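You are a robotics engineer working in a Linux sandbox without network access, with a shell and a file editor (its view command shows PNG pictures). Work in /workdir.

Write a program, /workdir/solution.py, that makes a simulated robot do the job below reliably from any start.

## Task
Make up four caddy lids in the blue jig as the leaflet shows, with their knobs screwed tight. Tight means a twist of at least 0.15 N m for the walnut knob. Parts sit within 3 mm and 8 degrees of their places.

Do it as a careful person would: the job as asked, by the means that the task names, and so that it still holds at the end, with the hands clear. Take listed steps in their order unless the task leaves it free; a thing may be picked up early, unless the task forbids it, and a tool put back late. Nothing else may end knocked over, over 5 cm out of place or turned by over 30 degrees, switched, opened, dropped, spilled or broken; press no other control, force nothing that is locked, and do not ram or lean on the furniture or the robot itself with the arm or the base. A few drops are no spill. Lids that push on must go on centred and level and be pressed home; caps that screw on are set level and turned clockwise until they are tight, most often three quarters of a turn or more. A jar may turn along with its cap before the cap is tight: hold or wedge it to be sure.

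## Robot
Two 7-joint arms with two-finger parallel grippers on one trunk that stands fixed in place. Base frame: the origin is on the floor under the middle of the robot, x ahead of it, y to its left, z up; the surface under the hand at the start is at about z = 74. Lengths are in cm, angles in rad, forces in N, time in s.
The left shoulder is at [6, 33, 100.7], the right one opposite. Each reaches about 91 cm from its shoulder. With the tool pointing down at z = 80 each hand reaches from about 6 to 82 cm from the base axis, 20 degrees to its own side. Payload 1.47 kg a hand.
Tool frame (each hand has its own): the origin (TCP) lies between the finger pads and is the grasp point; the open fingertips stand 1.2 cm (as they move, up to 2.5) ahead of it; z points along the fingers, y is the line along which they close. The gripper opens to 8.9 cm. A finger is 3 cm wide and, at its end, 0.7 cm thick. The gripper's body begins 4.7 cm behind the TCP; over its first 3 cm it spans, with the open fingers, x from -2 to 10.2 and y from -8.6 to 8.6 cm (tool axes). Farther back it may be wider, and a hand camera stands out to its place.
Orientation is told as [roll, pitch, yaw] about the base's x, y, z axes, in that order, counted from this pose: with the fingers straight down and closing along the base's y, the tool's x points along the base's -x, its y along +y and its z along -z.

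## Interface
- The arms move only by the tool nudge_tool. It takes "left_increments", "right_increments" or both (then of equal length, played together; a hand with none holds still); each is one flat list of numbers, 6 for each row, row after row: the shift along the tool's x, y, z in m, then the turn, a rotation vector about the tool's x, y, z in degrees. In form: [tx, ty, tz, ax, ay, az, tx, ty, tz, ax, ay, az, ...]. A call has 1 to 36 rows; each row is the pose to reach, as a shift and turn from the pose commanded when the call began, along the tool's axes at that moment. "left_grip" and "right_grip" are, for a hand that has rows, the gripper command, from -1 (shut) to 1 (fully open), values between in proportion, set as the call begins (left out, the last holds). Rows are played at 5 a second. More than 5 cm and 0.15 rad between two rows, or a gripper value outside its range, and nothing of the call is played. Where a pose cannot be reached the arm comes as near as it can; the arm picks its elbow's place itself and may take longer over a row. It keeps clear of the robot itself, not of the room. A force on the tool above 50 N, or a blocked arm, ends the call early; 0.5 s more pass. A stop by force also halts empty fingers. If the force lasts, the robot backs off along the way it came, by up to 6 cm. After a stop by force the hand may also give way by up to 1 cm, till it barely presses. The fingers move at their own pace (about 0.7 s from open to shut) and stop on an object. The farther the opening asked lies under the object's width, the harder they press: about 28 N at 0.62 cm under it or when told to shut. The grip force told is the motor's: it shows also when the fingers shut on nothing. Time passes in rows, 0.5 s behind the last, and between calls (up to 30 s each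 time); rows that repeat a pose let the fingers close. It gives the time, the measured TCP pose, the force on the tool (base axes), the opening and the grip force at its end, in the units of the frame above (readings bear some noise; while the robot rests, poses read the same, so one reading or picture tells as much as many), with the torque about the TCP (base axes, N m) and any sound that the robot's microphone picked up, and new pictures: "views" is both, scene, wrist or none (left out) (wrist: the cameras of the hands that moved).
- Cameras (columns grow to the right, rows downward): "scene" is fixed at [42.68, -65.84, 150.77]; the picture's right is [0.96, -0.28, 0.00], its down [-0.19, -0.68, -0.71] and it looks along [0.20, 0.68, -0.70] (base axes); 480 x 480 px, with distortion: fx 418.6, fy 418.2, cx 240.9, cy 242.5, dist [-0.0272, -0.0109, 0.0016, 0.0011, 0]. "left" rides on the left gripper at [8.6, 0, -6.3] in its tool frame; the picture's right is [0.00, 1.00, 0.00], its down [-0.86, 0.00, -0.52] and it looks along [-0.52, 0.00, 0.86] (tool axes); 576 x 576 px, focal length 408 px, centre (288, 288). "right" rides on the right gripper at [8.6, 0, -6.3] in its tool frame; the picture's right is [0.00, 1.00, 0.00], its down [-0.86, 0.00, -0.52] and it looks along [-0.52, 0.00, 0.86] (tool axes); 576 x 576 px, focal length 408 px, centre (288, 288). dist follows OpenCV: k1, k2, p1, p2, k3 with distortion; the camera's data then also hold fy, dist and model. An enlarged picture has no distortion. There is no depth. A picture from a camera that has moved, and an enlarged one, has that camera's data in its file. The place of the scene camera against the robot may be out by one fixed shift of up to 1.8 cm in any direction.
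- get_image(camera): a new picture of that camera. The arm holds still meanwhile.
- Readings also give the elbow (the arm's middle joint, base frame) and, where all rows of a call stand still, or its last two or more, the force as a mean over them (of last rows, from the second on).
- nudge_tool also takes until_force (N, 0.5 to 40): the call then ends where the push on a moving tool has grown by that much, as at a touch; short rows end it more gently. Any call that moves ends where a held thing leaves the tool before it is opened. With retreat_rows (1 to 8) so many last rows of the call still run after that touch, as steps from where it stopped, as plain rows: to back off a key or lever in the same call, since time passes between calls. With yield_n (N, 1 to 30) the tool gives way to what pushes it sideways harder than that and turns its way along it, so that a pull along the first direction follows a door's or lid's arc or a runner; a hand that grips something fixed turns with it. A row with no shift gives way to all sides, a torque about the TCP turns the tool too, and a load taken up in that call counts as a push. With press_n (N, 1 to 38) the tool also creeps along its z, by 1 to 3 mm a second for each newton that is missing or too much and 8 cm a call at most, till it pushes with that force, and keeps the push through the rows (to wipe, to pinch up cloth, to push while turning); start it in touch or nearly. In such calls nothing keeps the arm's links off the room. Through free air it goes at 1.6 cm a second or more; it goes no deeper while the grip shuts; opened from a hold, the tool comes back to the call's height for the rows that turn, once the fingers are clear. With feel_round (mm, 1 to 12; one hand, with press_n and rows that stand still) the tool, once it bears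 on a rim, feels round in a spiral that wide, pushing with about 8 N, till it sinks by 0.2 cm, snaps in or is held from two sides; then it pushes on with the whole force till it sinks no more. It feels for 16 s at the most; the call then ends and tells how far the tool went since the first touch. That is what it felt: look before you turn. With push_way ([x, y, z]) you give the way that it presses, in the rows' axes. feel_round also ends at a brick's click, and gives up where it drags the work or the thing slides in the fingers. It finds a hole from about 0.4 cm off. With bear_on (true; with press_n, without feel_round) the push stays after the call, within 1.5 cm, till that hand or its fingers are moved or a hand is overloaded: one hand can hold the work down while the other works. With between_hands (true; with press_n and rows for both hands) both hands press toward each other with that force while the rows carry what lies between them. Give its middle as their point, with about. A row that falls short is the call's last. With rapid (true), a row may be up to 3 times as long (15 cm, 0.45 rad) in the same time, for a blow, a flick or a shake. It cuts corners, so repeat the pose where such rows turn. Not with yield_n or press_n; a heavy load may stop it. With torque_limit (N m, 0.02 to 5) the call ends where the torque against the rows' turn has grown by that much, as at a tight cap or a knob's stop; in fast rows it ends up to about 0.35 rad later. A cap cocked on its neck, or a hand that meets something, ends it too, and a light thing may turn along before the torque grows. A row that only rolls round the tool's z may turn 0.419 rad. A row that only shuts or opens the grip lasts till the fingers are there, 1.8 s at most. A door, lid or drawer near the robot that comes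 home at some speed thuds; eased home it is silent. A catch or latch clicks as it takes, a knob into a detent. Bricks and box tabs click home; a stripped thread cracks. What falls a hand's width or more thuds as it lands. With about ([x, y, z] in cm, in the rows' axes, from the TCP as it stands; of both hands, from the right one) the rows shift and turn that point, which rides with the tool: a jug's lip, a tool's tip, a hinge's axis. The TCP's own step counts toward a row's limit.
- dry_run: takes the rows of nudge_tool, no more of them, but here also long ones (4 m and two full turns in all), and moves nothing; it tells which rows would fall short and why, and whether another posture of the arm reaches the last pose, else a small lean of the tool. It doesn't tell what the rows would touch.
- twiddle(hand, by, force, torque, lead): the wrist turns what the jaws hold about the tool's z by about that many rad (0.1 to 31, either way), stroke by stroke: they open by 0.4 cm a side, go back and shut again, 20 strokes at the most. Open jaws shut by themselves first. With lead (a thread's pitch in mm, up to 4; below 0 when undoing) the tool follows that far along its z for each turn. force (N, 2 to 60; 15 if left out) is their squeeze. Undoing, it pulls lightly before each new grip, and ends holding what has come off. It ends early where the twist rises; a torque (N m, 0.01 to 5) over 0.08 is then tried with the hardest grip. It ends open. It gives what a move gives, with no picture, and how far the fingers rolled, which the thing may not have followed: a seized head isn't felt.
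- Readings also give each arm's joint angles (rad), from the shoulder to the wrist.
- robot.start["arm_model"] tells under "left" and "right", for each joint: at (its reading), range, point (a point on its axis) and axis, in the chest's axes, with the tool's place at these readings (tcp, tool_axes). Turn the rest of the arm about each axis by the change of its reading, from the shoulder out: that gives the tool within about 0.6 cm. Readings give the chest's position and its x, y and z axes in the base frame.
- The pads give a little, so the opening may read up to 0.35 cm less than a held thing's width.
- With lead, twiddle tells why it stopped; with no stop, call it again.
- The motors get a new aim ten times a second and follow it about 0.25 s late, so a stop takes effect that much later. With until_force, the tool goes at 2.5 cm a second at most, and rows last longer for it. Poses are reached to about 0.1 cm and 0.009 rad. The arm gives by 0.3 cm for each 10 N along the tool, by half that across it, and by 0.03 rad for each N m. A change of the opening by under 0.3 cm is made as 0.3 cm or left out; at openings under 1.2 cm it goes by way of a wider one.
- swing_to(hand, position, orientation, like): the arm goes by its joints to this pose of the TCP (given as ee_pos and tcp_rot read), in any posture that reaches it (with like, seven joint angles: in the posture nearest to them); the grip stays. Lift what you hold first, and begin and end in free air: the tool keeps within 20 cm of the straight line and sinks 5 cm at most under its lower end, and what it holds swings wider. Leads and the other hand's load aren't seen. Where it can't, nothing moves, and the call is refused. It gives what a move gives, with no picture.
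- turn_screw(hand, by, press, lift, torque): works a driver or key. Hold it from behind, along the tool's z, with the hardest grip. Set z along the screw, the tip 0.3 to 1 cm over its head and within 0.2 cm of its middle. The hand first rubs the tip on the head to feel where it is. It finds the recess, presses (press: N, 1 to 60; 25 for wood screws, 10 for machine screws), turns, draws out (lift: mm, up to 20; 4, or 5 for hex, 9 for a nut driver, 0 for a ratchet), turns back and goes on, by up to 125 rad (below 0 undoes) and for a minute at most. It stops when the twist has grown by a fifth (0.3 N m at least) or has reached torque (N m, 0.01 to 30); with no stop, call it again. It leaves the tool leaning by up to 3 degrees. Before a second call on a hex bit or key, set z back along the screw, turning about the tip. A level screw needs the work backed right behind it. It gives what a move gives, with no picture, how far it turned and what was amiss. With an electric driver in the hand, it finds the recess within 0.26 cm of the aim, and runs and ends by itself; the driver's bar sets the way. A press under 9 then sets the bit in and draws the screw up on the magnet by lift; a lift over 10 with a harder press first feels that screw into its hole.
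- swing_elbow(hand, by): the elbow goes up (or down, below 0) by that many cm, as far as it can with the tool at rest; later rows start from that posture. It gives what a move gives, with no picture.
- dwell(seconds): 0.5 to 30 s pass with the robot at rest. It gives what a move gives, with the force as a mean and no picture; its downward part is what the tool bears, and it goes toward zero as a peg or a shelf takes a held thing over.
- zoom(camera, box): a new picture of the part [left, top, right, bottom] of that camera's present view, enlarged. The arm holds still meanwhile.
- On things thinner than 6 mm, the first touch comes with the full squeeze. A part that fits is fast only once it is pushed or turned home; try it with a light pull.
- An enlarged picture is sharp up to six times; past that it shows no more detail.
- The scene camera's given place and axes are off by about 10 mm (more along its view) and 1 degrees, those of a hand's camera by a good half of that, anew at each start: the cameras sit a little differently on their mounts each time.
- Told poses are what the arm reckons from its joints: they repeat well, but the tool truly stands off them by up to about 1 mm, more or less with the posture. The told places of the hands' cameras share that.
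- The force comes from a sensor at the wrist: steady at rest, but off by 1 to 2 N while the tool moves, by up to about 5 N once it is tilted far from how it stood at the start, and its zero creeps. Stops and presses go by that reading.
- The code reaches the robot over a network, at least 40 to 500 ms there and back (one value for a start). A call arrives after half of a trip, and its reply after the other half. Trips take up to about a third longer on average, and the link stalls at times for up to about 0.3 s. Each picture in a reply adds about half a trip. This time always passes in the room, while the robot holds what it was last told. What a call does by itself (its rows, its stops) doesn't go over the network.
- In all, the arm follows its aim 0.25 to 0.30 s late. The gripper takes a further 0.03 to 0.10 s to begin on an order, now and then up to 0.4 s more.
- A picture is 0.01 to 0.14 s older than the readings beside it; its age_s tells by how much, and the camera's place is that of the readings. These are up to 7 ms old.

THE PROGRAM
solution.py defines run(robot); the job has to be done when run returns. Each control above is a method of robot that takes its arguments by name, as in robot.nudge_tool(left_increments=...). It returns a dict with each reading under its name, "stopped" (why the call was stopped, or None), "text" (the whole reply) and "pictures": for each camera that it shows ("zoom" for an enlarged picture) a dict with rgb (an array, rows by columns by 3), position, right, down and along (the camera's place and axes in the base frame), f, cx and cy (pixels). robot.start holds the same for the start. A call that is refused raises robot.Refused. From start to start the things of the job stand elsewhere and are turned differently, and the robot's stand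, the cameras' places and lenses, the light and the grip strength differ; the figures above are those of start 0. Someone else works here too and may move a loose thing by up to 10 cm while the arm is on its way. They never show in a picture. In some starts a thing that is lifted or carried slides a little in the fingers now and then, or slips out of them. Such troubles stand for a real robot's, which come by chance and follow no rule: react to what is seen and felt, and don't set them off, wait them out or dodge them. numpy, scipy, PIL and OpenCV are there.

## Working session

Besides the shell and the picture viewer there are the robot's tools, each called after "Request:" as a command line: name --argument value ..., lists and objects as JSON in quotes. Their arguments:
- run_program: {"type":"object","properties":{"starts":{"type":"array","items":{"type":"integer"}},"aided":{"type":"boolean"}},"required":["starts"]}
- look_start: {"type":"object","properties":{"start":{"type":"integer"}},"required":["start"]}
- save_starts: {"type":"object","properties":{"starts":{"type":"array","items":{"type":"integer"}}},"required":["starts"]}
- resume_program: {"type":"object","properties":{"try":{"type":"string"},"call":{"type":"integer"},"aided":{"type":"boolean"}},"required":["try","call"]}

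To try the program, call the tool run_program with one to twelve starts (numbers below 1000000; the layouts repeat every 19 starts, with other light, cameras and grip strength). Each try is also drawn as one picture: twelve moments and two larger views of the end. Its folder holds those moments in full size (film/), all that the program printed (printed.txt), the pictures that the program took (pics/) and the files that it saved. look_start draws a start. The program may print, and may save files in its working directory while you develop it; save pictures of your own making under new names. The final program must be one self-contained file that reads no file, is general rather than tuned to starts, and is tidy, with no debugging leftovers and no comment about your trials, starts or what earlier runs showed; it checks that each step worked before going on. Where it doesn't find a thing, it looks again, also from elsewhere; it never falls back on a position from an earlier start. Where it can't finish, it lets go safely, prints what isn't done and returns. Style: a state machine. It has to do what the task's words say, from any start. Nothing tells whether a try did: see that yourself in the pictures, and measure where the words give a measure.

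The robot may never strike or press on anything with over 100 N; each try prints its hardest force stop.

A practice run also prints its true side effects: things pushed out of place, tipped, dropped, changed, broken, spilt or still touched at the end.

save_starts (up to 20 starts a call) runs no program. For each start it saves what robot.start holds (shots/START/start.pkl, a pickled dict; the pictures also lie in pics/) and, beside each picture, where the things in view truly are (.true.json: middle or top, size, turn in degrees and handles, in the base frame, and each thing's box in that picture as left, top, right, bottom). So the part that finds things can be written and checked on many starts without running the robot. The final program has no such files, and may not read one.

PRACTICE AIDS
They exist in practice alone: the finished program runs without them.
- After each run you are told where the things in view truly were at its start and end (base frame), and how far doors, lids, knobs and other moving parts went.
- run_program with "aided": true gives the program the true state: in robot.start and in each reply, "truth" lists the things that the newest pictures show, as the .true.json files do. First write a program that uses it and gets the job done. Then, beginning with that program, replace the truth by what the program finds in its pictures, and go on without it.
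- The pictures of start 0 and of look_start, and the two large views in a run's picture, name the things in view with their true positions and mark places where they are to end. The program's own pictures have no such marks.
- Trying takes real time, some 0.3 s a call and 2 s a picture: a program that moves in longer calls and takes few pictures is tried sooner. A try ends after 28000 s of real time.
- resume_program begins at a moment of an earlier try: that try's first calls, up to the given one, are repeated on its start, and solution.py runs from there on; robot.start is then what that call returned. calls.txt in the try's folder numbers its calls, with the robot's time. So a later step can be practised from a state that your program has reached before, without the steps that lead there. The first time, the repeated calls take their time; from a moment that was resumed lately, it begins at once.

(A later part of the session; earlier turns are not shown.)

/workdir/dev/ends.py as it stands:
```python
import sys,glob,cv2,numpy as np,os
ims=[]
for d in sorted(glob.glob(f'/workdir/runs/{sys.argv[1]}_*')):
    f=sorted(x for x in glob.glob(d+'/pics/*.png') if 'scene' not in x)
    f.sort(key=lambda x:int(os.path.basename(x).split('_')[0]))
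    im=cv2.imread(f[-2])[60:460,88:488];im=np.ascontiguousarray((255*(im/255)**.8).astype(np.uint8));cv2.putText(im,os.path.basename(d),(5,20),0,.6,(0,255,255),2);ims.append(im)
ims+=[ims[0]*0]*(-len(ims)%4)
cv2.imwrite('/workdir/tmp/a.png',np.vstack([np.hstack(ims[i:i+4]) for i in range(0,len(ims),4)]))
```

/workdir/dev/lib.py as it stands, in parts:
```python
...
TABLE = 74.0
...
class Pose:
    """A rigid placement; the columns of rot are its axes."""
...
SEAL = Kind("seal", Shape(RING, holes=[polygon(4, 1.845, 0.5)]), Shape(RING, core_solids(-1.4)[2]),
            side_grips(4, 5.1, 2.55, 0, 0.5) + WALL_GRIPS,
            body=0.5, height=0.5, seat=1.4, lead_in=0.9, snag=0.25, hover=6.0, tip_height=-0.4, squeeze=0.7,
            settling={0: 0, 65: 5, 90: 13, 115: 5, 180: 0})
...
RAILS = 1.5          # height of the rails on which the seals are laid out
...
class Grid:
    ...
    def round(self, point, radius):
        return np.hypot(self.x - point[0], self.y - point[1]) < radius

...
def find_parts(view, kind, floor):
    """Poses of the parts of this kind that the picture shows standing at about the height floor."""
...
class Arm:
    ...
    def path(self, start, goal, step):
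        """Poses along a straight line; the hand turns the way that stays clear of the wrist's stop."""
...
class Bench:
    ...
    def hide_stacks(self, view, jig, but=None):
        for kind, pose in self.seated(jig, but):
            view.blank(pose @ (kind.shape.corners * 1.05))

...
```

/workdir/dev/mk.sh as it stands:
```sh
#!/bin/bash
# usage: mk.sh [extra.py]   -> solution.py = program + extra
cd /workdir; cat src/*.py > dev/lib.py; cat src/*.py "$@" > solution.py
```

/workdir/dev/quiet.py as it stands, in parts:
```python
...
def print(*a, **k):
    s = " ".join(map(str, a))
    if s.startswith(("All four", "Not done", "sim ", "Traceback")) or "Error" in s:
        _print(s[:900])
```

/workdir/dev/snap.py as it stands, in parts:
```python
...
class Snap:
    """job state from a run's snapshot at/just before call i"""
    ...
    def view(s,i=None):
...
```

```bash
cd /workdir && dev/mk.sh && awk 'length>120' solution.py | wc -l && wc -l solution.py && cat > tmp/reg.py <<'EOF'
import sys,glob,os
from snap import *
import lib, lib_old
def old_view(v):
    o=object.__new__(lib_old.View); o.__dict__.update({k:x for k,x in v.__dict__.items() if k not in('colours',)}); 
    o.camera=lib_old.Pose(v.camera.pos,v.camera.rot); o.told=lib_old.Pose(v.told.pos,v.told.rot); return o
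tot=[0,0,0,0]
for d in sorted(glob.glob('/workdir/runs/'+sys.argv[1]+'_*')):
    run=os.path.basename(d)
    s=Snap(run,10**6)
    keys=list(s.snaps)
    first=[k for k in keys if k[1]=='choose'][0]
    res=[]
    # survey views
    sn=Snap(run,first[0],'choose')
    ims=[i for i,l in enumerate(sn.log[:first[0]]) if l[0]=='get_image']
    todo=[]
    for side in('right','left'):
        todo+=[(first,i) for i in [i for i in ims if sn.log[i][1]['camera']==side][-2:]]
    for k in keys:
        if k[1]=='approach':
            sn=Snap(run,k[0],'approach')
            if sn.job.plan.part.kind is SEAL and not sn.job.plan.part.astray: todo.append((k,k[0]))
    for k,i in todo:
        sn=Snap(run,k[0],k[1]); v=sn.view(i); sn.bench.hide_stacks(v,sn.arm.jig) if k[1]=='approach' else None
        o=old_view(v)
        a=[p.pos for f in(TABLE+RAILS,TABLE) for p in lib.find_parts(v,SEAL,f)]
        b=[p.pos for f in(TABLE+RAILS,TABLE) for p in lib_old.find_parts(o,lib_old.SEAL,f)]
        lost=[x.round(1).tolist() for x in b if all(np.linalg.norm(x-y)>0.3 for y in a)]
        gained=[x.round(1).tolist() for x in a if all(np.linalg.norm(x-y)>0.3 for y in b)]
        tot[0]+=len(a);tot[1]+=len(b);tot[2]+=len(lost);tot[3]+=len(gained)
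        if lost or gained: print(run,k,i,'lost',lost,'gained',gained,flush=True)
print('new,old,lost,gained',tot)
EOF
(OMP_NUM_THREADS=1 PYTHONPATH=dev:tmp:$PYTHONPATH timeout 550 python tmp/reg.py 022 > tmp/o1 2>&1 &) ; OMP_NUM_THREADS=1 PYTHONPATH=dev:tmp:$PYTHONPATH timeout 550 python tmp/reg.py 023 > tmp/o2 2>&1; sleep 15; tail -20 tmp/o1 tmp/o2
```

```text
0
1952 solution.pytail: option used in invalid context -- 2
```

```bash
cd /workdir && tail -n 20 tmp/o1; tail -n 20 tmp/o2
```

```text
Traceback (most recent call last):
  File "/workdir/tmp/reg.py", line 10, in <module>
    s=Snap(run,10**6)
  File "/workdir/dev/snap.py", line 15, in __init__
    s.cache[run]=pickle.load(open(f'/workdir/runs/{run}/log.pkl','rb')),pickle.load(open(f'/workdir/runs/{run}/snaps.pkl','rb'))
                             ~~~~^^^^^^^^^^^^^^^^^^^^^^^^^^^^^^^^^^^^^
FileNotFoundError: [Errno 2] No such file or directory: '/workdir/runs/022_start1010/log.pkl'
new,old,lost,gained [96, 96, 0, 0]
```

```bash
cd /workdir && ls runs/*/log.pkl | cut -d/ -f2 | tr '\n' ' '; df -h /workdir | tail -n 1; du -sh runs
```

```text
009_start4 010_start0 010_start23 010_start5 010_start7 011_start0 011_start5 012_start1 012_start2 012_start3 012_start6 012_start7 012_start9 014_start16 015_start16 016_start16 017_start16 018_start1000 018_start1001 018_start1002 018_start1003 018_start1004 018_start1007 018_start1015 018_start1017 019_start1006 020_start1006 021_start11 022_start1008 022_start1009 022_start1012 022_start1013 022_start1016 022_start1020 022_start1021 022_start1022 022_start1025 022_start1030 023_start2000 023_start2001 023_start2002 023_start2003 023_start2004 023_start2005 023_start2006 023_start2007 023_start2008 023_start2009 023_start2010 023_start2011 026_start912345 /dev/vda        252G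  5.4G   76G   7% /
3.9G	runs
```

```bash
cd /workdir && sed -i "s|    run=os.path.basename(d)|    run=os.path.basename(d)\n    if not os.path.exists(d+'/snaps.pkl'): continue|" tmp/reg.py && (OMP_NUM_THREADS=1 PYTHONPATH=dev:tmp:$PYTHONPATH timeout 550 python tmp/reg.py 018 > tmp/o2 2>&1 &) ; OMP_NUM_THREADS=1 PYTHONPATH=dev:tmp:$PYTHONPATH timeout 550 python tmp/reg.py 022 > tmp/o1 2>&1; sleep 10; tail -n 20 tmp/o1; tail -n 20 tmp/o2
```

```text
Traceback (most recent call last):
  File "/workdir/tmp/reg.py", line 11, in <module>
    s=Snap(run,10**6)
  File "/workdir/dev/snap.py", line 15, in __init__
    s.cache[run]=pickle.load(open(f'/workdir/runs/{run}/log.pkl','rb')),pickle.load(open(f'/workdir/runs/{run}/snaps.pkl','rb'))
                             ~~~~^^^^^^^^^^^^^^^^^^^^^^^^^^^^^^^^^^^^^
FileNotFoundError: [Errno 2] No such file or directory: '/workdir/runs/022_start1010/log.pkl'
Traceback (most recent call last):
  File "/workdir/tmp/reg.py", line 11, in <module>
    s=Snap(run,10**6)
  File "/workdir/dev/snap.py", line 15, in __init__
    s.cache[run]=pickle.load(open(f'/workdir/runs/{run}/log.pkl','rb')),pickle.load(open(f'/workdir/runs/{run}/snaps.pkl','rb'))
                             ~~~~^^^^^^^^^^^^^^^^^^^^^^^^^^^^^^^^^^^^^
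FileNotFoundError: [Errno 2] No such file or directory: '/workdir/runs/018_start1005/log.pkl'
```

```bash
cd /workdir && sed -i "s|/snaps.pkl'): continue|/log.pkl'): continue|" tmp/reg.py && (OMP_NUM_THREADS=1 PYTHONPATH=dev:tmp:$PYTHONPATH timeout 550 python tmp/reg.py 018 > tmp/o2 2>&1 &) ; OMP_NUM_THREADS=1 PYTHONPATH=dev:tmp:$PYTHONPATH timeout 550 python tmp/reg.py 022 > tmp/o1 2>&1; sleep 10; tail -n 20 tmp/o1; tail -n 20 tmp/o2
```

```text
new,old,lost,gained [78, 78, 0, 0]
new,old,lost,gained [62, 62, 0, 0]
```

Request:
run_program --starts '[3000,3001,3002,3003,3004,3005,3006,3007,3008,3009,3010,3011]'

```text
start 3000: the program ran to its end; ended at 996 s after 532 calls; force stops 0; side effects: none; picture: runs/027_start3000/film.png
truly, at the start (base frame, cm): lid core middle [52.8, 24.6, 75.8], turned -168.0 degrees; lid seal middle [63.6, 30.1, 75.7], turned -84.0 degrees; bamboo top middle [54.8, -27.7, 74.6], turned -64.0 degrees; lid core middle [48.4, 36.8, 75.8], turned 117.0 degrees; lid seal middle [64.6, 21.2, 75.7], turned -84.0 degrees; bamboo top middle [44.7, -40.8, 74.6], turned 33.0 degrees; lid core middle [74.5, 41.2, 75.8], turned 20.0 degrees; lid seal middle [71.6, 31.0, 75.7], turned -84.0 degrees; bamboo top middle [44.9, 2.8, 74.6], turned 79.0 degrees; lid core middle [51.5, 49.9, 75.8], turned -104.0 degrees; lid seal middle [72.6, 22.1, 75.7], turned -84.0 degrees; bamboo top middle [77.4, -20.6, 74.6], turned 3.0 degrees; walnut knob middle [76.6, 8.7, 75.3], turned 161.0 degrees; walnut knob middle [63.2, -17.4, 75.3], turned -143.0 degrees; walnut knob middle [66.1, -33.7, 75.3], turned 168.0 degrees; walnut knob middle [63.8, -23.6, 75.3], turned 110.0 degrees
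truly, at the end (base frame, cm): lid core middle [67.8, 5.8, 76.6], turned 179.0 degrees; bamboo top middle [58.2, 5.8, 77.3], turned -92.0 degrees; lid core middle [67.8, -3.9, 76.6], turned 180.0 degrees; lid seal middle [67.8, 5.8, 76.4], turned -92.0 degrees; bamboo top middle [58.3, -3.9, 77.3], turned -1.0 degrees; bamboo top middle [67.8, 5.8, 77.3], turned 87.0 degrees; lid core middle [58.2, -3.9, 76.6], turned -90.0 degrees; lid seal middle [67.8, -3.9, 76.4], turned -90.0 degrees; bamboo top middle [67.8, -3.9, 77.3], turned -2.0 degrees; walnut knob middle [67.8, 5.8, 79.2], turned 49.0 degrees; walnut knob middle [58.2, 5.8, 79.2], turned 15.0 degrees; walnut knob middle [67.8, -3.9, 79.2], turned -29.0 degrees; walnut knob middle [58.2, -3.9, 79.2], turned -84.0 degrees
carry: the left hand was stopped in row 11 (left hand): the held thing left the tool; the commanded pose is now the measured one
All four lids are made up and tight.
The knob of lid 1 bore 0.211 N m.
The knob of lid 2 bore 0.206 N m.
The knob of lid 3 bore 0.201 N m.
The knob of lid 4 bore 0.201 N m.

start 3001: the program ran to its end; ended at 1115 s after 618 calls; force stops 0; side effects: none; picture: runs/027_start3001/film.png
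truly, at the start (base frame, cm): lid core middle [37.4, 17.1, 75.8], turned -62.0 degrees; lid seal middle [49.5, 18.2, 75.7], turned -77.0 degrees; bamboo top middle [43.0, -41.0, 74.6], turned 71.0 degrees; lid core middle [71.1, -11.5, 75.8], turned 69.0 degrees; lid seal middle [51.5, 9.4, 75.7], turned -77.0 degrees; bamboo top middle [48.6, -55.6, 74.6], turned -18.0 degrees; lid core middle [43.5, 31.1, 75.8], turned 19.0 degrees; lid seal middle [57.3, 20.0, 75.7], turned -77.0 degrees; bamboo top middle [63.4, -35.4, 74.6], turned 116.0 degrees; lid core middle [59.2, 39.0, 75.8], turned 92.0 degrees; lid seal middle [59.3, 11.2, 75.7], turned -77.0 degrees; bamboo top middle [55.3, -44.7, 74.6], turned -69.0 degrees; walnut knob middle [36.9, -14.0, 75.3], turned -20.0 degrees; walnut knob middle [73.9, -49.0, 75.3], turned -127.0 degrees; walnut knob middle [72.2, -21.6, 75.3], turned -28.0 degrees; walnut knob middle [48.0, -25.1, 75.3], turned -121.0 degrees
truly, at the end (base frame, cm): lid core middle [53.2, -4.2, 76.6], turned -91.0 degrees; lid seal middle [62.8, -4.1, 76.4], turned -1.0 degrees; lid core middle [62.8, -13.8, 76.6], turned 90.0 degrees; lid seal middle [53.2, -4.2, 76.4], turned -92.0 degrees; lid core middle [62.8, -4.2, 76.6], turned 0.0 degrees; lid seal middle [53.2, -13.7, 76.4], turned -91.0 degrees; bamboo top middle [53.2, -4.2, 77.3], turned 88.0 degrees; lid core middle [53.2, -13.8, 76.6], turned 90.0 degrees; lid seal middle [62.8, -13.8, 76.4], turned -90.0 degrees; walnut knob middle [53.2, -4.2, 79.2], turned 135.0 degrees; tea brick middle [54.0, 78.0, 74.9], turned -89.0 degrees
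take: the core is not in the left hand
carry: the right hand was stopped in row 4 (right hand): the held thing left the tool; the commanded pose is now the measured one
carry: the right hand was stopped in row 8 (right hand): the held thing left the tool; the commanded pose is now the measured one
carry: the top is not in the right hand
All four lids are made up and tight.
The knob of lid 1 bore 0.198 N m.
The knob of lid 2 bore 0.207 N m.
The knob of lid 3 bore 0.193 N m.
The knob of lid 4 bore 0.211 N m.

start 3002: the program ran to its end; ended at 988 s after 564 calls; force stops 0; side effects: none; picture: runs/027_start3002/film.png
truly, at the start (base frame, cm): lid core middle [52.9, 22.2, 75.8], turned -176.0 degrees; lid seal middle [75.1, 33.7, 75.7], turned -90.0 degrees; bamboo top middle [59.4, -38.1, 74.6], turned 140.0 degrees; lid core middle [54.7, 44.0, 75.8], turned 1.0 degrees; lid seal middle [75.1, 24.7, 75.7], turned -90.0 degrees; bamboo top middle [52.8, -17.7, 74.6], turned -12.0 degrees; lid core middle [60.2, 29.9, 75.8], turned -149.0 degrees; lid seal middle [83.1, 33.7, 75.7], turned -90.0 degrees; bamboo top middle [83.0, -2.9, 74.6], turned 124.0 degrees; lid core middle [61.7, 51.7, 75.8], turned 14.0 degrees; lid seal middle [83.1, 24.7, 75.7], turned -90.0 degrees; bamboo top middle [61.2, -18.2, 74.6], turned -87.0 degrees; walnut knob middle [54.9, -4.4, 75.3], turned -82.0 degrees; walnut knob middle [55.9, -9.9, 75.3], turned 105.0 degrees; walnut knob middle [92.5, -22.8, 75.3], turned -7.0 degrees; walnut knob middle [65.1, -10.1, 75.3], turned -163.0 degrees
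truly, at the end (base frame, cm): lid core middle [63.2, 10.8, 76.6], turned 179.0 degrees; lid seal middle [63.2, 1.2, 76.4], turned -92.0 degrees; bamboo top middle [63.2, 1.1, 77.3], turned 178.0 degrees; lid core middle [72.8, 10.7, 76.6], turned 0.0 degrees; bamboo top middle [72.9, 10.8, 77.3], turned -1.0 degrees; lid core middle [63.2, 1.2, 76.6], turned 179.0 degrees; lid seal middle [72.7, 1.2, 76.4], turned -91.0 degrees; bamboo top middle [72.7, 1.2, 77.3], turned 88.0 degrees; lid core middle [72.8, 1.2, 76.6], turned 0.0 degrees; bamboo top middle [63.2, 10.8, 77.3], turned -92.0 degrees; walnut knob middle [63.2, 10.8, 79.2], turned 75.0 degrees; walnut knob middle [72.8, 10.7, 79.2], turned -90.0 degrees; walnut knob middle [72.8, 1.2, 79.2], turned 152.0 degrees; walnut knob middle [63.2, 1.2, 79.2], turned -4.0 degrees
All four lids are made up and tight.
The knob of lid 1 bore 0.200 N m.
The knob of lid 2 bore 0.199 N m.
The knob of lid 3 bore 0.205 N m.
The knob of lid 4 bore 0.213 N m.

start 3003: the program ran to its end; ended at 933 s after 524 calls; force stops 0; side effects: none; picture: runs/027_start3003/film.png
truly, at the start (base frame, cm): lid core middle [44.5, 4.9, 75.8], turned -179.0 degrees; lid seal middle [56.6, 30.3, 75.7], turned -88.0 degrees; bamboo top middle [77.2, 2.6, 74.6], turned 99.0 degrees; lid core middle [75.4, 15.3, 75.8], turned 48.0 degrees; lid seal middle [56.9, 21.3, 75.7], turned -88.0 degrees; bamboo top middle [65.5, -18.4, 74.6], turned 53.0 degrees; lid core middle [72.8, 41.7, 75.8], turned -12.0 degrees; lid seal middle [64.6, 30.6, 75.7], turned -88.0 degrees; bamboo top middle [80.5, -25.9, 74.6], turned -74.0 degrees; lid core middle [44.0, 16.9, 75.8], turned 147.0 degrees; lid seal middle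 [64.9, 21.6, 75.7], turned -88.0 degrees; bamboo top middle [52.8, -20.1, 74.6], turned -141.0 degrees; walnut knob middle [45.0, -4.7, 75.3], turned -71.0 degrees; walnut knob middle [49.8, 10.7, 75.3], turned 105.0 degrees; walnut knob middle [48.1, -27.3, 75.3], turned -108.0 degrees; walnut knob middle [64.0, -31.4, 75.3], turned -66.0 degrees
truly, at the end (base frame, cm): bamboo top middle [67.9, 5.8, 77.3], turned 89.0 degrees; lid core middle [67.8, -3.8, 76.6], turned 0.0 degrees; bamboo top middle [58.2, -3.8, 77.3], turned 87.0 degrees; bamboo top middle [67.8, -3.8, 77.3], turned -91.0 degrees; lid core middle [58.2, 5.7, 76.6], turned -180.0 degrees; bamboo top middle [58.2, 5.8, 77.3], turned 179.0 degrees; walnut knob middle [67.8, -3.8, 79.2], turned 89.0 degrees; walnut knob middle [67.8, 5.7, 79.2], turned -93.0 degrees; walnut knob middle [58.2, 5.7, 79.2], turned 49.0 degrees; walnut knob middle [58.2, -3.8, 79.2], turned 91.0 degrees; seal board middle [60.7, 26.0, 74.7], turned -88.0 degrees
take: the top is not in the right hand
All four lids are made up and tight.
The knob of lid 1 bore 0.194 N m.
The knob of lid 2 bore 0.213 N m.
The knob of lid 3 bore 0.204 N m.
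The knob of lid 4 bore 0.194 N m.

start 3004: the program ran to its end; ended at 997 s after 520 calls; force stops 0; side effects: none; picture: runs/027_start3004/film.png
truly, at the start (base frame, cm): lid core middle [49.8, -0.8, 75.8], turned -163.0 degrees; lid seal middle [66.4, 24.6, 75.7], turned -88.0 degrees; bamboo top middle [76.2, -43.0, 74.6], turned -133.0 degrees; lid core middle [60.6, 35.5, 75.8], turned 93.0 degrees; lid seal middle [66.7, 15.6, 75.7], turned -88.0 degrees; bamboo top middle [48.2, -27.5, 74.6], turned -53.0 degrees; lid core middle [49.2, 12.2, 75.8], turned 51.0 degrees; lid seal middle [74.4, 24.8, 75.7], turned -88.0 degrees; bamboo top middle [51.1, -37.6, 74.6], turned -108.0 degrees; lid core middle [70.2, 35.1, 75.8], turned 150.0 degrees; lid seal middle [74.7, 15.8, 75.7], turned -88.0 degrees; bamboo top middle [60.0, -44.1, 74.6], turned 13.0 degrees; walnut knob middle [76.4, -10.0, 75.3], turned -56.0 degrees; walnut knob middle [72.8, -18.2, 75.3], turned 44.0 degrees; walnut knob middle [49.8, -15.2, 75.3], turned 92.0 degrees; walnut knob middle [62.7, -29.3, 75.3], turned 40.0 degrees
truly, at the end (base frame, cm): lid core middle [67.8, -8.8, 76.6], turned 179.0 degrees; lid seal middle [58.2, 0.8, 76.4], turned -92.0 degrees; bamboo top middle [67.8, 0.8, 77.3], turned -92.0 degrees; lid core middle [58.2, -8.8, 76.6], turned 90.0 degrees; lid seal middle [67.8, 0.7, 76.4], turned -91.0 degrees; bamboo top middle [67.8, -8.8, 77.3], turned -93.0 degrees; lid core middle [58.2, 0.8, 76.6], turned 89.0 degrees; lid seal middle [58.2, -8.9, 76.4], turned -91.0 degrees; lid core middle [67.8, 0.7, 76.6], turned 180.0 degrees; lid seal middle [67.8, -8.8, 76.4], turned -92.0 degrees; walnut knob middle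 [67.8, 0.7, 79.2], turned 177.0 degrees; walnut knob middle [58.2, -8.8, 79.2], turned -155.0 degrees; walnut knob middle [58.2, 0.8, 79.2], turned -112.0 degrees; walnut knob middle [67.8, -8.8, 79.2], turned -161.0 degrees
All four lids are made up and tight.
The knob of lid 1 bore 0.195 N m.
The knob of lid 2 bore 0.205 N m.
The knob of lid 3 bore 0.201 N m.
The knob of lid 4 bore 0.216 N m.

start 3005: the program ran to its end; ended at 967 s after 510 calls; force stops 0; side effects: none; picture: runs/027_start3005/film.png
truly, at the start (base frame, cm): lid core middle [47.9, 3.0, 75.8], turned -135.0 degrees; lid seal middle [64.1, 33.2, 75.7], turned -92.0 degrees; bamboo top middle [82.0, -30.2, 74.6], turned -172.0 degrees; lid core middle [62.6, 45.0, 75.8], turned 101.0 degrees; lid seal middle [63.7, 24.2, 75.7], turned -92.0 degrees; bamboo top middle [44.8, -21.4, 74.6], turned 120.0 degrees; lid core middle [45.5, 20.9, 75.8], turned -144.0 degrees; lid seal middle [72.0, 32.9, 75.7], turned -92.0 degrees; bamboo top middle [62.9, -41.8, 74.6], turned 91.0 degrees; lid core middle [51.1, 35.1, 75.8], turned -10.0 degrees; lid seal middle [71.7, 23.9, 75.7], turned -92.0 degrees; bamboo top middle [69.5, -19.1, 74.6], turned -123.0 degrees; walnut knob middle [55.0, 21.9, 75.3], turned -165.0 degrees; walnut knob middle [53.0, -19.0, 75.3], turned -36.0 degrees; walnut knob middle [70.1, -32.6, 75.3], turned 36.0 degrees; walnut knob middle [77.9, -15.9, 75.3], turned -175.0 degrees
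truly, at the end (base frame, cm): lid core middle [67.8, -3.8, 76.6], turned -90.0 degrees; bamboo top middle [67.8, 5.8, 77.3], turned 177.0 degrees; lid core middle [58.2, 5.8, 76.6], turned 90.0 degrees; bamboo top middle [58.2, 5.8, 77.3], turned 89.0 degrees; lid core middle [58.2, -3.8, 76.6], turned 179.0 degrees; bamboo top middle [67.8, -3.8, 77.3], turned 88.0 degrees; bamboo top middle [58.2, -3.9, 77.3], turned -92.0 degrees; walnut knob middle [67.8, 5.8, 79.2], turned -3.0 degrees; walnut knob middle [67.8, -3.8, 79.2], turned 123.0 degrees; walnut knob middle [58.2, 5.8, 79.2], turned -167.0 degrees; walnut knob middle [58.2, -3.8, 79.2], turned 58.0 degrees
All four lids are made up and tight.
The knob of lid 1 bore 0.209 N m.
The knob of lid 2 bore 0.202 N m.
The knob of lid 3 bore 0.214 N m.
The knob of lid 4 bore 0.208 N m.

start 3006: the program ran to its end; ended at 1028 s after 548 calls; force stops 0; side effects: none; picture: runs/027_start3006/film.png
truly, at the start (base frame, cm): lid core middle [37.7, 26.1, 75.8], turned -20.0 degrees; lid seal middle [54.2, 34.9, 75.7], turned -96.0 degrees; bamboo top middle [51.6, -12.3, 74.6], turned -83.0 degrees; lid core middle [73.6, 13.6, 75.8], turned -152.0 degrees; lid seal middle [53.3, 25.9, 75.7], turned -96.0 degrees; bamboo top middle [43.2, 3.2, 74.6], turned -171.0 degrees; lid core middle [72.7, 26.8, 75.8], turned 83.0 degrees; lid seal middle [62.1, 34.1, 75.7], turned -96.0 degrees; bamboo top middle [40.3, -10.0, 74.6], turned -38.0 degrees; lid core middle [53.4, 44.4, 75.8], turned 162.0 degrees; lid seal middle [61.2, 25.1, 75.7], turned -96.0 degrees; bamboo top middle [64.1, -16.1, 74.6], turned 103.0 degrees; walnut knob middle [70.3, 2.4, 75.3], turned 59.0 degrees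; walnut knob middle [74.3, -18.0, 75.3], turned -179.0 degrees; walnut knob middle [45.1, 10.3, 75.3], turned 16.0 degrees; walnut knob middle [53.3, -32.0, 75.3], turned -83.0 degrees
truly, at the end (base frame, cm): lid core middle [53.2, 10.8, 76.6], turned -1.0 degrees; bamboo top middle [53.2, 1.1, 77.3], turned -92.0 degrees; lid core middle [62.8, 1.2, 76.6], turned 179.0 degrees; bamboo top middle [62.8, 10.7, 77.3], turned 179.0 degrees; lid seal middle [53.2, 10.8, 76.4], turned -92.0 degrees; bamboo top middle [53.2, 10.8, 77.3], turned -3.0 degrees; lid core middle [53.2, 1.2, 76.6], turned 179.0 degrees; bamboo top middle [62.8, 1.2, 77.3], turned 88.0 degrees; walnut knob middle [53.2, 10.8, 79.2], turned -114.0 degrees; walnut knob middle [62.8, 1.2, 79.2], turned -26.0 degrees; walnut knob middle [62.9, 10.7, 79.2], turned -151.0 degrees; walnut knob middle [53.2, 1.2, 79.2], turned 80.0 degrees; seal board middle [57.7, 30.0, 74.7], turned -96.0 degrees
align: the core does not lie properly in the fingers
carry: the top is not in the right hand
All four lids are made up and tight.
The knob of lid 1 bore 0.216 N m.
The knob of lid 2 bore 0.217 N m.
The knob of lid 3 bore 0.196 N m.
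The knob of lid 4 bore 0.197 N m.

start 3007: the program ran to its end; ended at 918 s after 516 calls; force stops 0; side effects: none; picture: runs/027_start3007/film.png
truly, at the start (base frame, cm): lid core middle [31.9, -5.0, 75.8], turned 73.0 degrees; lid seal middle [51.5, 25.7, 75.7], turned -96.0 degrees; bamboo top middle [63.2, -6.8, 74.6], turned 63.0 degrees; lid core middle [29.0, 8.2, 75.8], turned -69.0 degrees; lid seal middle [50.6, 16.8, 75.7], turned -96.0 degrees; bamboo top middle [50.0, -24.8, 74.6], turned -96.0 degrees; lid core middle [32.7, 40.8, 75.8], turned -61.0 degrees; lid seal middle [59.4, 25.0, 75.7], turned -96.0 degrees; bamboo top middle [63.3, -22.9, 74.6], turned 78.0 degrees; lid core middle [51.1, 39.4, 75.8], turned 18.0 degrees; lid seal middle [58.5, 16.0, 75.7], turned -96.0 degrees; bamboo top middle [39.1, -26.2, 74.6], turned 147.0 degrees; walnut knob middle [51.3, -42.7, 75.3], turned -64.0 degrees; walnut knob middle [35.5, -38.1, 75.3], turned 176.0 degrees; walnut knob middle [35.4, -17.3, 75.3], turned -67.0 degrees; walnut knob middle [77.8, -27.0, 75.3], turned 155.0 degrees
truly, at the end (base frame, cm): lid core middle [43.2, -8.8, 76.6], turned 89.0 degrees; lid seal middle [43.2, 0.8, 76.4], turned -92.0 degrees; bamboo top middle [43.2, -8.8, 77.3], turned 88.0 degrees; lid core middle [52.8, 0.8, 76.6], turned -91.0 degrees; lid seal middle [52.8, 0.8, 76.4], turned -92.0 degrees; bamboo top middle [52.8, 0.8, 77.3], turned -92.0 degrees; lid core middle [43.2, 0.8, 76.6], turned -91.0 degrees; lid seal middle [52.8, -8.8, 76.4], turned -92.0 degrees; bamboo top middle [52.8, -8.8, 77.3], turned 87.0 degrees; lid core middle [52.8, -8.8, 76.6], turned -1.0 degrees; lid seal middle [43.2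, -8.8, 76.4], turned -91.0 degrees; bamboo top middle [43.2, 0.7, 77.3], turned 178.0 degrees; walnut knob middle [43.2, -8.8, 79.2], turned 96.0 degrees; walnut knob middle [52.8, 0.8, 79.2], turned -31.0 degrees; walnut knob middle [52.8, -8.8, 79.2], turned 85.0 degrees; walnut knob middle [43.2, 0.8, 79.2], turned -28.0 degrees
All four lids are made up and tight.
The knob of lid 1 bore 0.210 N m.
The knob of lid 2 bore 0.220 N m.
The knob of lid 3 bore 0.197 N m.
The knob of lid 4 bore 0.194 N m.

start 3008: the program ran to its end; ended at 956 s after 544 calls; force stops 0; side effects: none; picture: runs/027_start3008/film.png
truly, at the start (base frame, cm): lid core middle [68.4, 42.3, 75.8], turned 70.0 degrees; lid seal middle [59.0, 28.2, 75.7], turned -89.0 degrees; bamboo top middle [51.2, -20.7, 74.6], turned 67.0 degrees; lid core middle [53.0, 38.8, 75.8], turned 92.0 degrees; lid seal middle [59.2, 19.2, 75.7], turned -89.0 degrees; bamboo top middle [40.9, -9.2, 74.6], turned 114.0 degrees; lid core middle [38.4, 29.7, 75.8], turned 113.0 degrees; lid seal middle [67.0, 28.4, 75.7], turned -89.0 degrees; bamboo top middle [68.5, -19.9, 74.6], turned 72.0 degrees; lid core middle [51.3, 48.2, 75.8], turned 104.0 degrees; lid seal middle [67.2, 19.4, 75.7], turned -89.0 degrees; bamboo top middle [57.0, -32.6, 74.6], turned 97.0 degrees; walnut knob middle [39.1, 6.5, 75.3], turned -30.0 degrees; walnut knob middle [75.5, -31.9, 75.3], turned -84.0 degrees; walnut knob middle [38.6, -36.5, 75.3], turned 111.0 degrees; walnut knob middle [61.0, -18.3, 75.3], turned 123.0 degrees
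truly, at the end (base frame, cm): lid core middle [53.2, 5.8, 76.6], turned 89.0 degrees; bamboo top middle [62.8, 5.8, 77.3], turned 88.0 degrees; bamboo top middle [53.2, -3.8, 77.3], turned 87.0 degrees; bamboo top middle [53.2, 5.8, 77.3], turned 88.0 degrees; lid core middle [53.2, -3.8, 76.6], turned 89.0 degrees; lid seal middle [53.2, 5.8, 76.4], turned -91.0 degrees; bamboo top middle [62.8, -3.8, 77.3], turned 88.0 degrees; walnut knob middle [53.2, -3.8, 79.2], turned 126.0 degrees; walnut knob middle [53.2, 5.8, 79.2], turned 81.0 degrees; walnut knob middle [62.8, -3.8, 79.2], turned -89.0 degrees; walnut knob middle [62.8, 5.8, 79.2], turned -79.0 degrees
take: the knob is not in the right hand
All four lids are made up and tight.
The knob of lid 1 bore 0.180 N m.
The knob of lid 2 bore 0.190 N m.
The knob of lid 3 bore 0.193 N m.
The knob of lid 4 bore 0.199 N m.

start 3009: the program ran to its end; ended at 1153 s after 593 calls; force stops 0; side effects: none; picture: runs/027_start3009/film.png
truly, at the start (base frame, cm): lid core middle [83.1, 16.9, 75.8], turned -20.0 degrees; lid seal middle [62.5, 20.6, 75.7], turned -82.0 degrees; bamboo top middle [79.2, -38.8, 74.6], turned -166.0 degrees; lid core middle [69.8, 33.0, 75.8], turned -40.0 degrees; lid seal middle [63.8, 11.7, 75.7], turned -82.0 degrees; bamboo top middle [77.6, -6.7, 74.6], turned -173.0 degrees; lid core middle [48.0, -9.0, 75.8], turned -52.0 degrees; lid seal middle [70.4, 21.8, 75.7], turned -82.0 degrees; bamboo top middle [77.9, 2.1, 74.6], turned 7.0 degrees; lid core middle [56.5, 33.6, 75.8], turned -153.0 degrees; lid seal middle [71.7, 12.8, 75.7], turned -82.0 degrees; bamboo top middle [56.7, -45.2, 74.6], turned -109.0 degrees; walnut knob middle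 [58.8, -55.4, 75.3], turned -59.0 degrees; walnut knob middle [75.5, -30.3, 75.3], turned -45.0 degrees; walnut knob middle [47.1, -23.8, 75.3], turned 91.0 degrees; walnut knob middle [69.0, -33.1, 75.3], turned -93.0 degrees
truly, at the end (base frame, cm): lid core middle [67.8, -4.2, 76.6], turned -91.0 degrees; lid seal middle [58.2, -4.2, 76.4], turned -91.0 degrees; bamboo top middle [67.8, -4.2, 77.3], turned 177.0 degrees; lid core middle [58.2, -4.2, 76.6], turned -1.0 degrees; lid seal middle [67.8, -13.8, 76.4], turned -92.0 degrees; bamboo top middle [58.2, -13.8, 77.3], turned 178.0 degrees; lid core middle [67.8, -13.8, 76.6], turned -91.0 degrees; lid seal middle [67.8, -4.2, 76.4], turned 178.0 degrees; bamboo top middle [67.8, -13.8, 77.3], turned -2.0 degrees; lid core middle [58.2, -13.8, 76.6], turned -1.0 degrees; lid seal middle [58.2, -13.8, 76.4], turned -92.0 degrees; bamboo top middle [58.2, -4.2, 77.3], turned -91.0 degrees; walnut knob middle [58.2, -13.8, 79.2], turned 100.0 degrees; walnut knob middle [67.8, -13.8, 79.2], turned 117.0 degrees; walnut knob middle [58.2, -4.2, 79.2], turned -111.0 degrees; walnut knob middle [67.8, -4.2, 79.2], turned 67.0 degrees
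carry: the left hand was stopped in row 16 (left hand): the held thing left the tool; the commanded pose is now the measured one
take: the core is not in the left hand
All four lids are made up and tight.
The knob of lid 1 bore 0.196 N m.
The knob of lid 2 bore 0.204 N m.
The knob of lid 3 bore 0.194 N m.
The knob of lid 4 bore 0.201 N m.

start 3010: the program ran to its end; ended at 940 s after 524 calls; force stops 0; side effects: none; picture: runs/027_start3010/film.png
truly, at the start (base frame, cm): lid core middle [43.6, 17.3, 75.8], turned -21.0 degrees; lid seal middle [57.9, 30.4, 75.7], turned -79.0 degrees; bamboo top middle [48.2, -22.4, 74.6], turned -19.0 degrees; lid core middle [40.1, 9.8, 75.8], turned 140.0 degrees; lid seal middle [59.6, 21.6, 75.7], turned -79.0 degrees; bamboo top middle [46.1, -32.1, 74.6], turned 67.0 degrees; lid core middle [45.3, 32.0, 75.8], turned 120.0 degrees; lid seal middle [65.8, 31.9, 75.7], turned -79.0 degrees; bamboo top middle [69.9, -13.4, 74.6], turned 20.0 degrees; lid core middle [50.0, 46.0, 75.8], turned -116.0 degrees; lid seal middle [67.5, 23.1, 75.7], turned -79.0 degrees; bamboo top middle [58.6, -26.5, 74.6], turned -160.0 degrees; walnut knob middle [75.5, -28.1, 75.3], turned -126.0 degrees; walnut knob middle [43.1, 1.7, 75.3], turned -154.0 degrees; walnut knob middle [55.1, -16.8, 75.3], turned 120.0 degrees; walnut knob middle [72.5, -23.1, 75.3], turned -166.0 degrees
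truly, at the end (base frame, cm): lid core middle [62.8, -3.8, 76.6], turned 0.0 degrees; lid seal middle [62.8, 5.8, 76.4], turned -92.0 degrees; bamboo top middle [62.8, -3.8, 77.3], turned -2.0 degrees; lid core middle [62.8, 5.8, 76.6], turned 179.0 degrees; lid seal middle [62.8, -3.8, 76.4], turned -91.0 degrees; bamboo top middle [62.8, 5.7, 77.3], turned 88.0 degrees; lid core middle [53.2, 5.8, 76.6], turned 90.0 degrees; lid seal middle [53.2, -3.8, 76.4], turned -91.0 degrees; bamboo top middle [53.2, -3.8, 77.3], turned -1.0 degrees; lid core middle [53.2, -3.8, 76.6], turned -90.0 degrees; lid seal middle [53.2, 5.9, 76.4], turned -91.0 degrees; bamboo top middle [53.2, 5.8, 77.3], turned 178.0 degrees; walnut knob middle [62.8, -3.8, 79.2], turned 42.0 degrees; walnut knob middle [53.2, 5.8, 79.2], turned 10.0 degrees; walnut knob middle [62.8, 5.8, 79.2], turned -84.0 degrees; walnut knob middle [53.2, -3.8, 79.2], turned 2.0 degrees
take: the knob is not in the left hand
All four lids are made up and tight.
The knob of lid 1 bore 0.206 N m.
The knob of lid 2 bore 0.190 N m.
The knob of lid 3 bore 0.213 N m.
The knob of lid 4 bore 0.196 N m.

start 3011: the program ran to its end; ended at 1068 s after 550 calls; force stops 0; side effects: none; picture: runs/027_start3011/film.png
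truly, at the start (base frame, cm): lid core middle [33.0, 5.5, 75.8], turned -49.0 degrees; lid seal middle [54.4, 18.2, 75.7], turned -99.0 degrees; bamboo top middle [41.1, -32.7, 74.6], turned 131.0 degrees; lid core middle [48.5, 30.8, 75.8], turned 178.0 degrees; lid seal middle [52.9, 9.3, 75.7], turned -99.0 degrees; bamboo top middle [36.0, -14.1, 74.6], turned 171.0 degrees; lid core middle [70.5, 11.4, 75.8], turned -6.0 degrees; lid seal middle [62.3, 16.9, 75.7], turned -99.0 degrees; bamboo top middle [68.6, -11.3, 74.6], turned 120.0 degrees; lid core middle [39.7, 12.7, 75.8], turned -179.0 degrees; lid seal middle [60.8, 8.0, 75.7], turned -99.0 degrees; bamboo top middle [39.0, -50.3, 74.6], turned -52.0 degrees; walnut knob middle [66.4, -27.6, 75.3], turned 102.0 degrees; walnut knob middle [38.5, -3.5, 75.3], turned -18.0 degrees; walnut knob middle [62.8, -35.6, 75.3], turned -77.0 degrees; walnut knob middle [75.5, -32.2, 75.3], turned 18.0 degrees
truly, at the end (base frame, cm): lid core middle [48.2, -4.2, 76.6], turned -91.0 degrees; lid seal middle [48.2, -13.8, 76.4], turned -92.0 degrees; bamboo top middle [57.8, -4.3, 77.3], turned 89.0 degrees; lid core middle [57.8, -4.2, 76.6], turned 180.0 degrees; lid seal middle [57.9, -4.2, 76.4], turned -91.0 degrees; bamboo top middle [48.2, -4.2, 77.3], turned 178.0 degrees; lid core middle [57.8, -13.9, 76.6], turned 0.0 degrees; lid seal middle [48.2, -4.2, 76.4], turned -92.0 degrees; bamboo top middle [57.8, -13.9, 77.3], turned 89.0 degrees; lid core middle [48.2, -13.8, 76.6], turned 179.0 degrees; walnut knob middle [57.8, -13.9, 79.2], turned -98.0 degrees; walnut knob middle [57.8, -4.2, 79.2], turned 147.0 degrees
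carry: the left hand was stopped in row 7 (left hand): the held thing left the tool; the commanded pose is now the measured one
All four lids are made up and tight.
The knob of lid 1 bore 0.197 N m.
The knob of lid 2 bore 0.215 N m.
The knob of lid 3 bore 0.197 N m.
The knob of lid 4 bore 0.200 N m.
```

```bash
cd /workdir && cp solution.py tmp/final_v7.py && rm -rf tmp/src_v7 && cp -r src tmp/src_v7 && python dev/ends.py 027 && ls runs/027_start3001 runs/027_start3001/film && tail -n 5 runs/027_start3001/printed.txt
```

```text
runs/027_start3001:
calls.txt
film
film.png
pics
printed.txt
solution.py

runs/027_start3001/film:
00_0s.png
01_34s.png
02_77s.png
03_130s.png
04_185s.png
05_280s.png
06_352s.png
07_494s.png
08_678s.png
09_836s.png
10_977s.png
11_1115s.png
All four lids are made up and tight.
The knob of lid 1 bore 0.198 N m.
The knob of lid 2 bore 0.207 N m.
The knob of lid 3 bore 0.193 N m.
The knob of lid 4 bore 0.211 N m.
```

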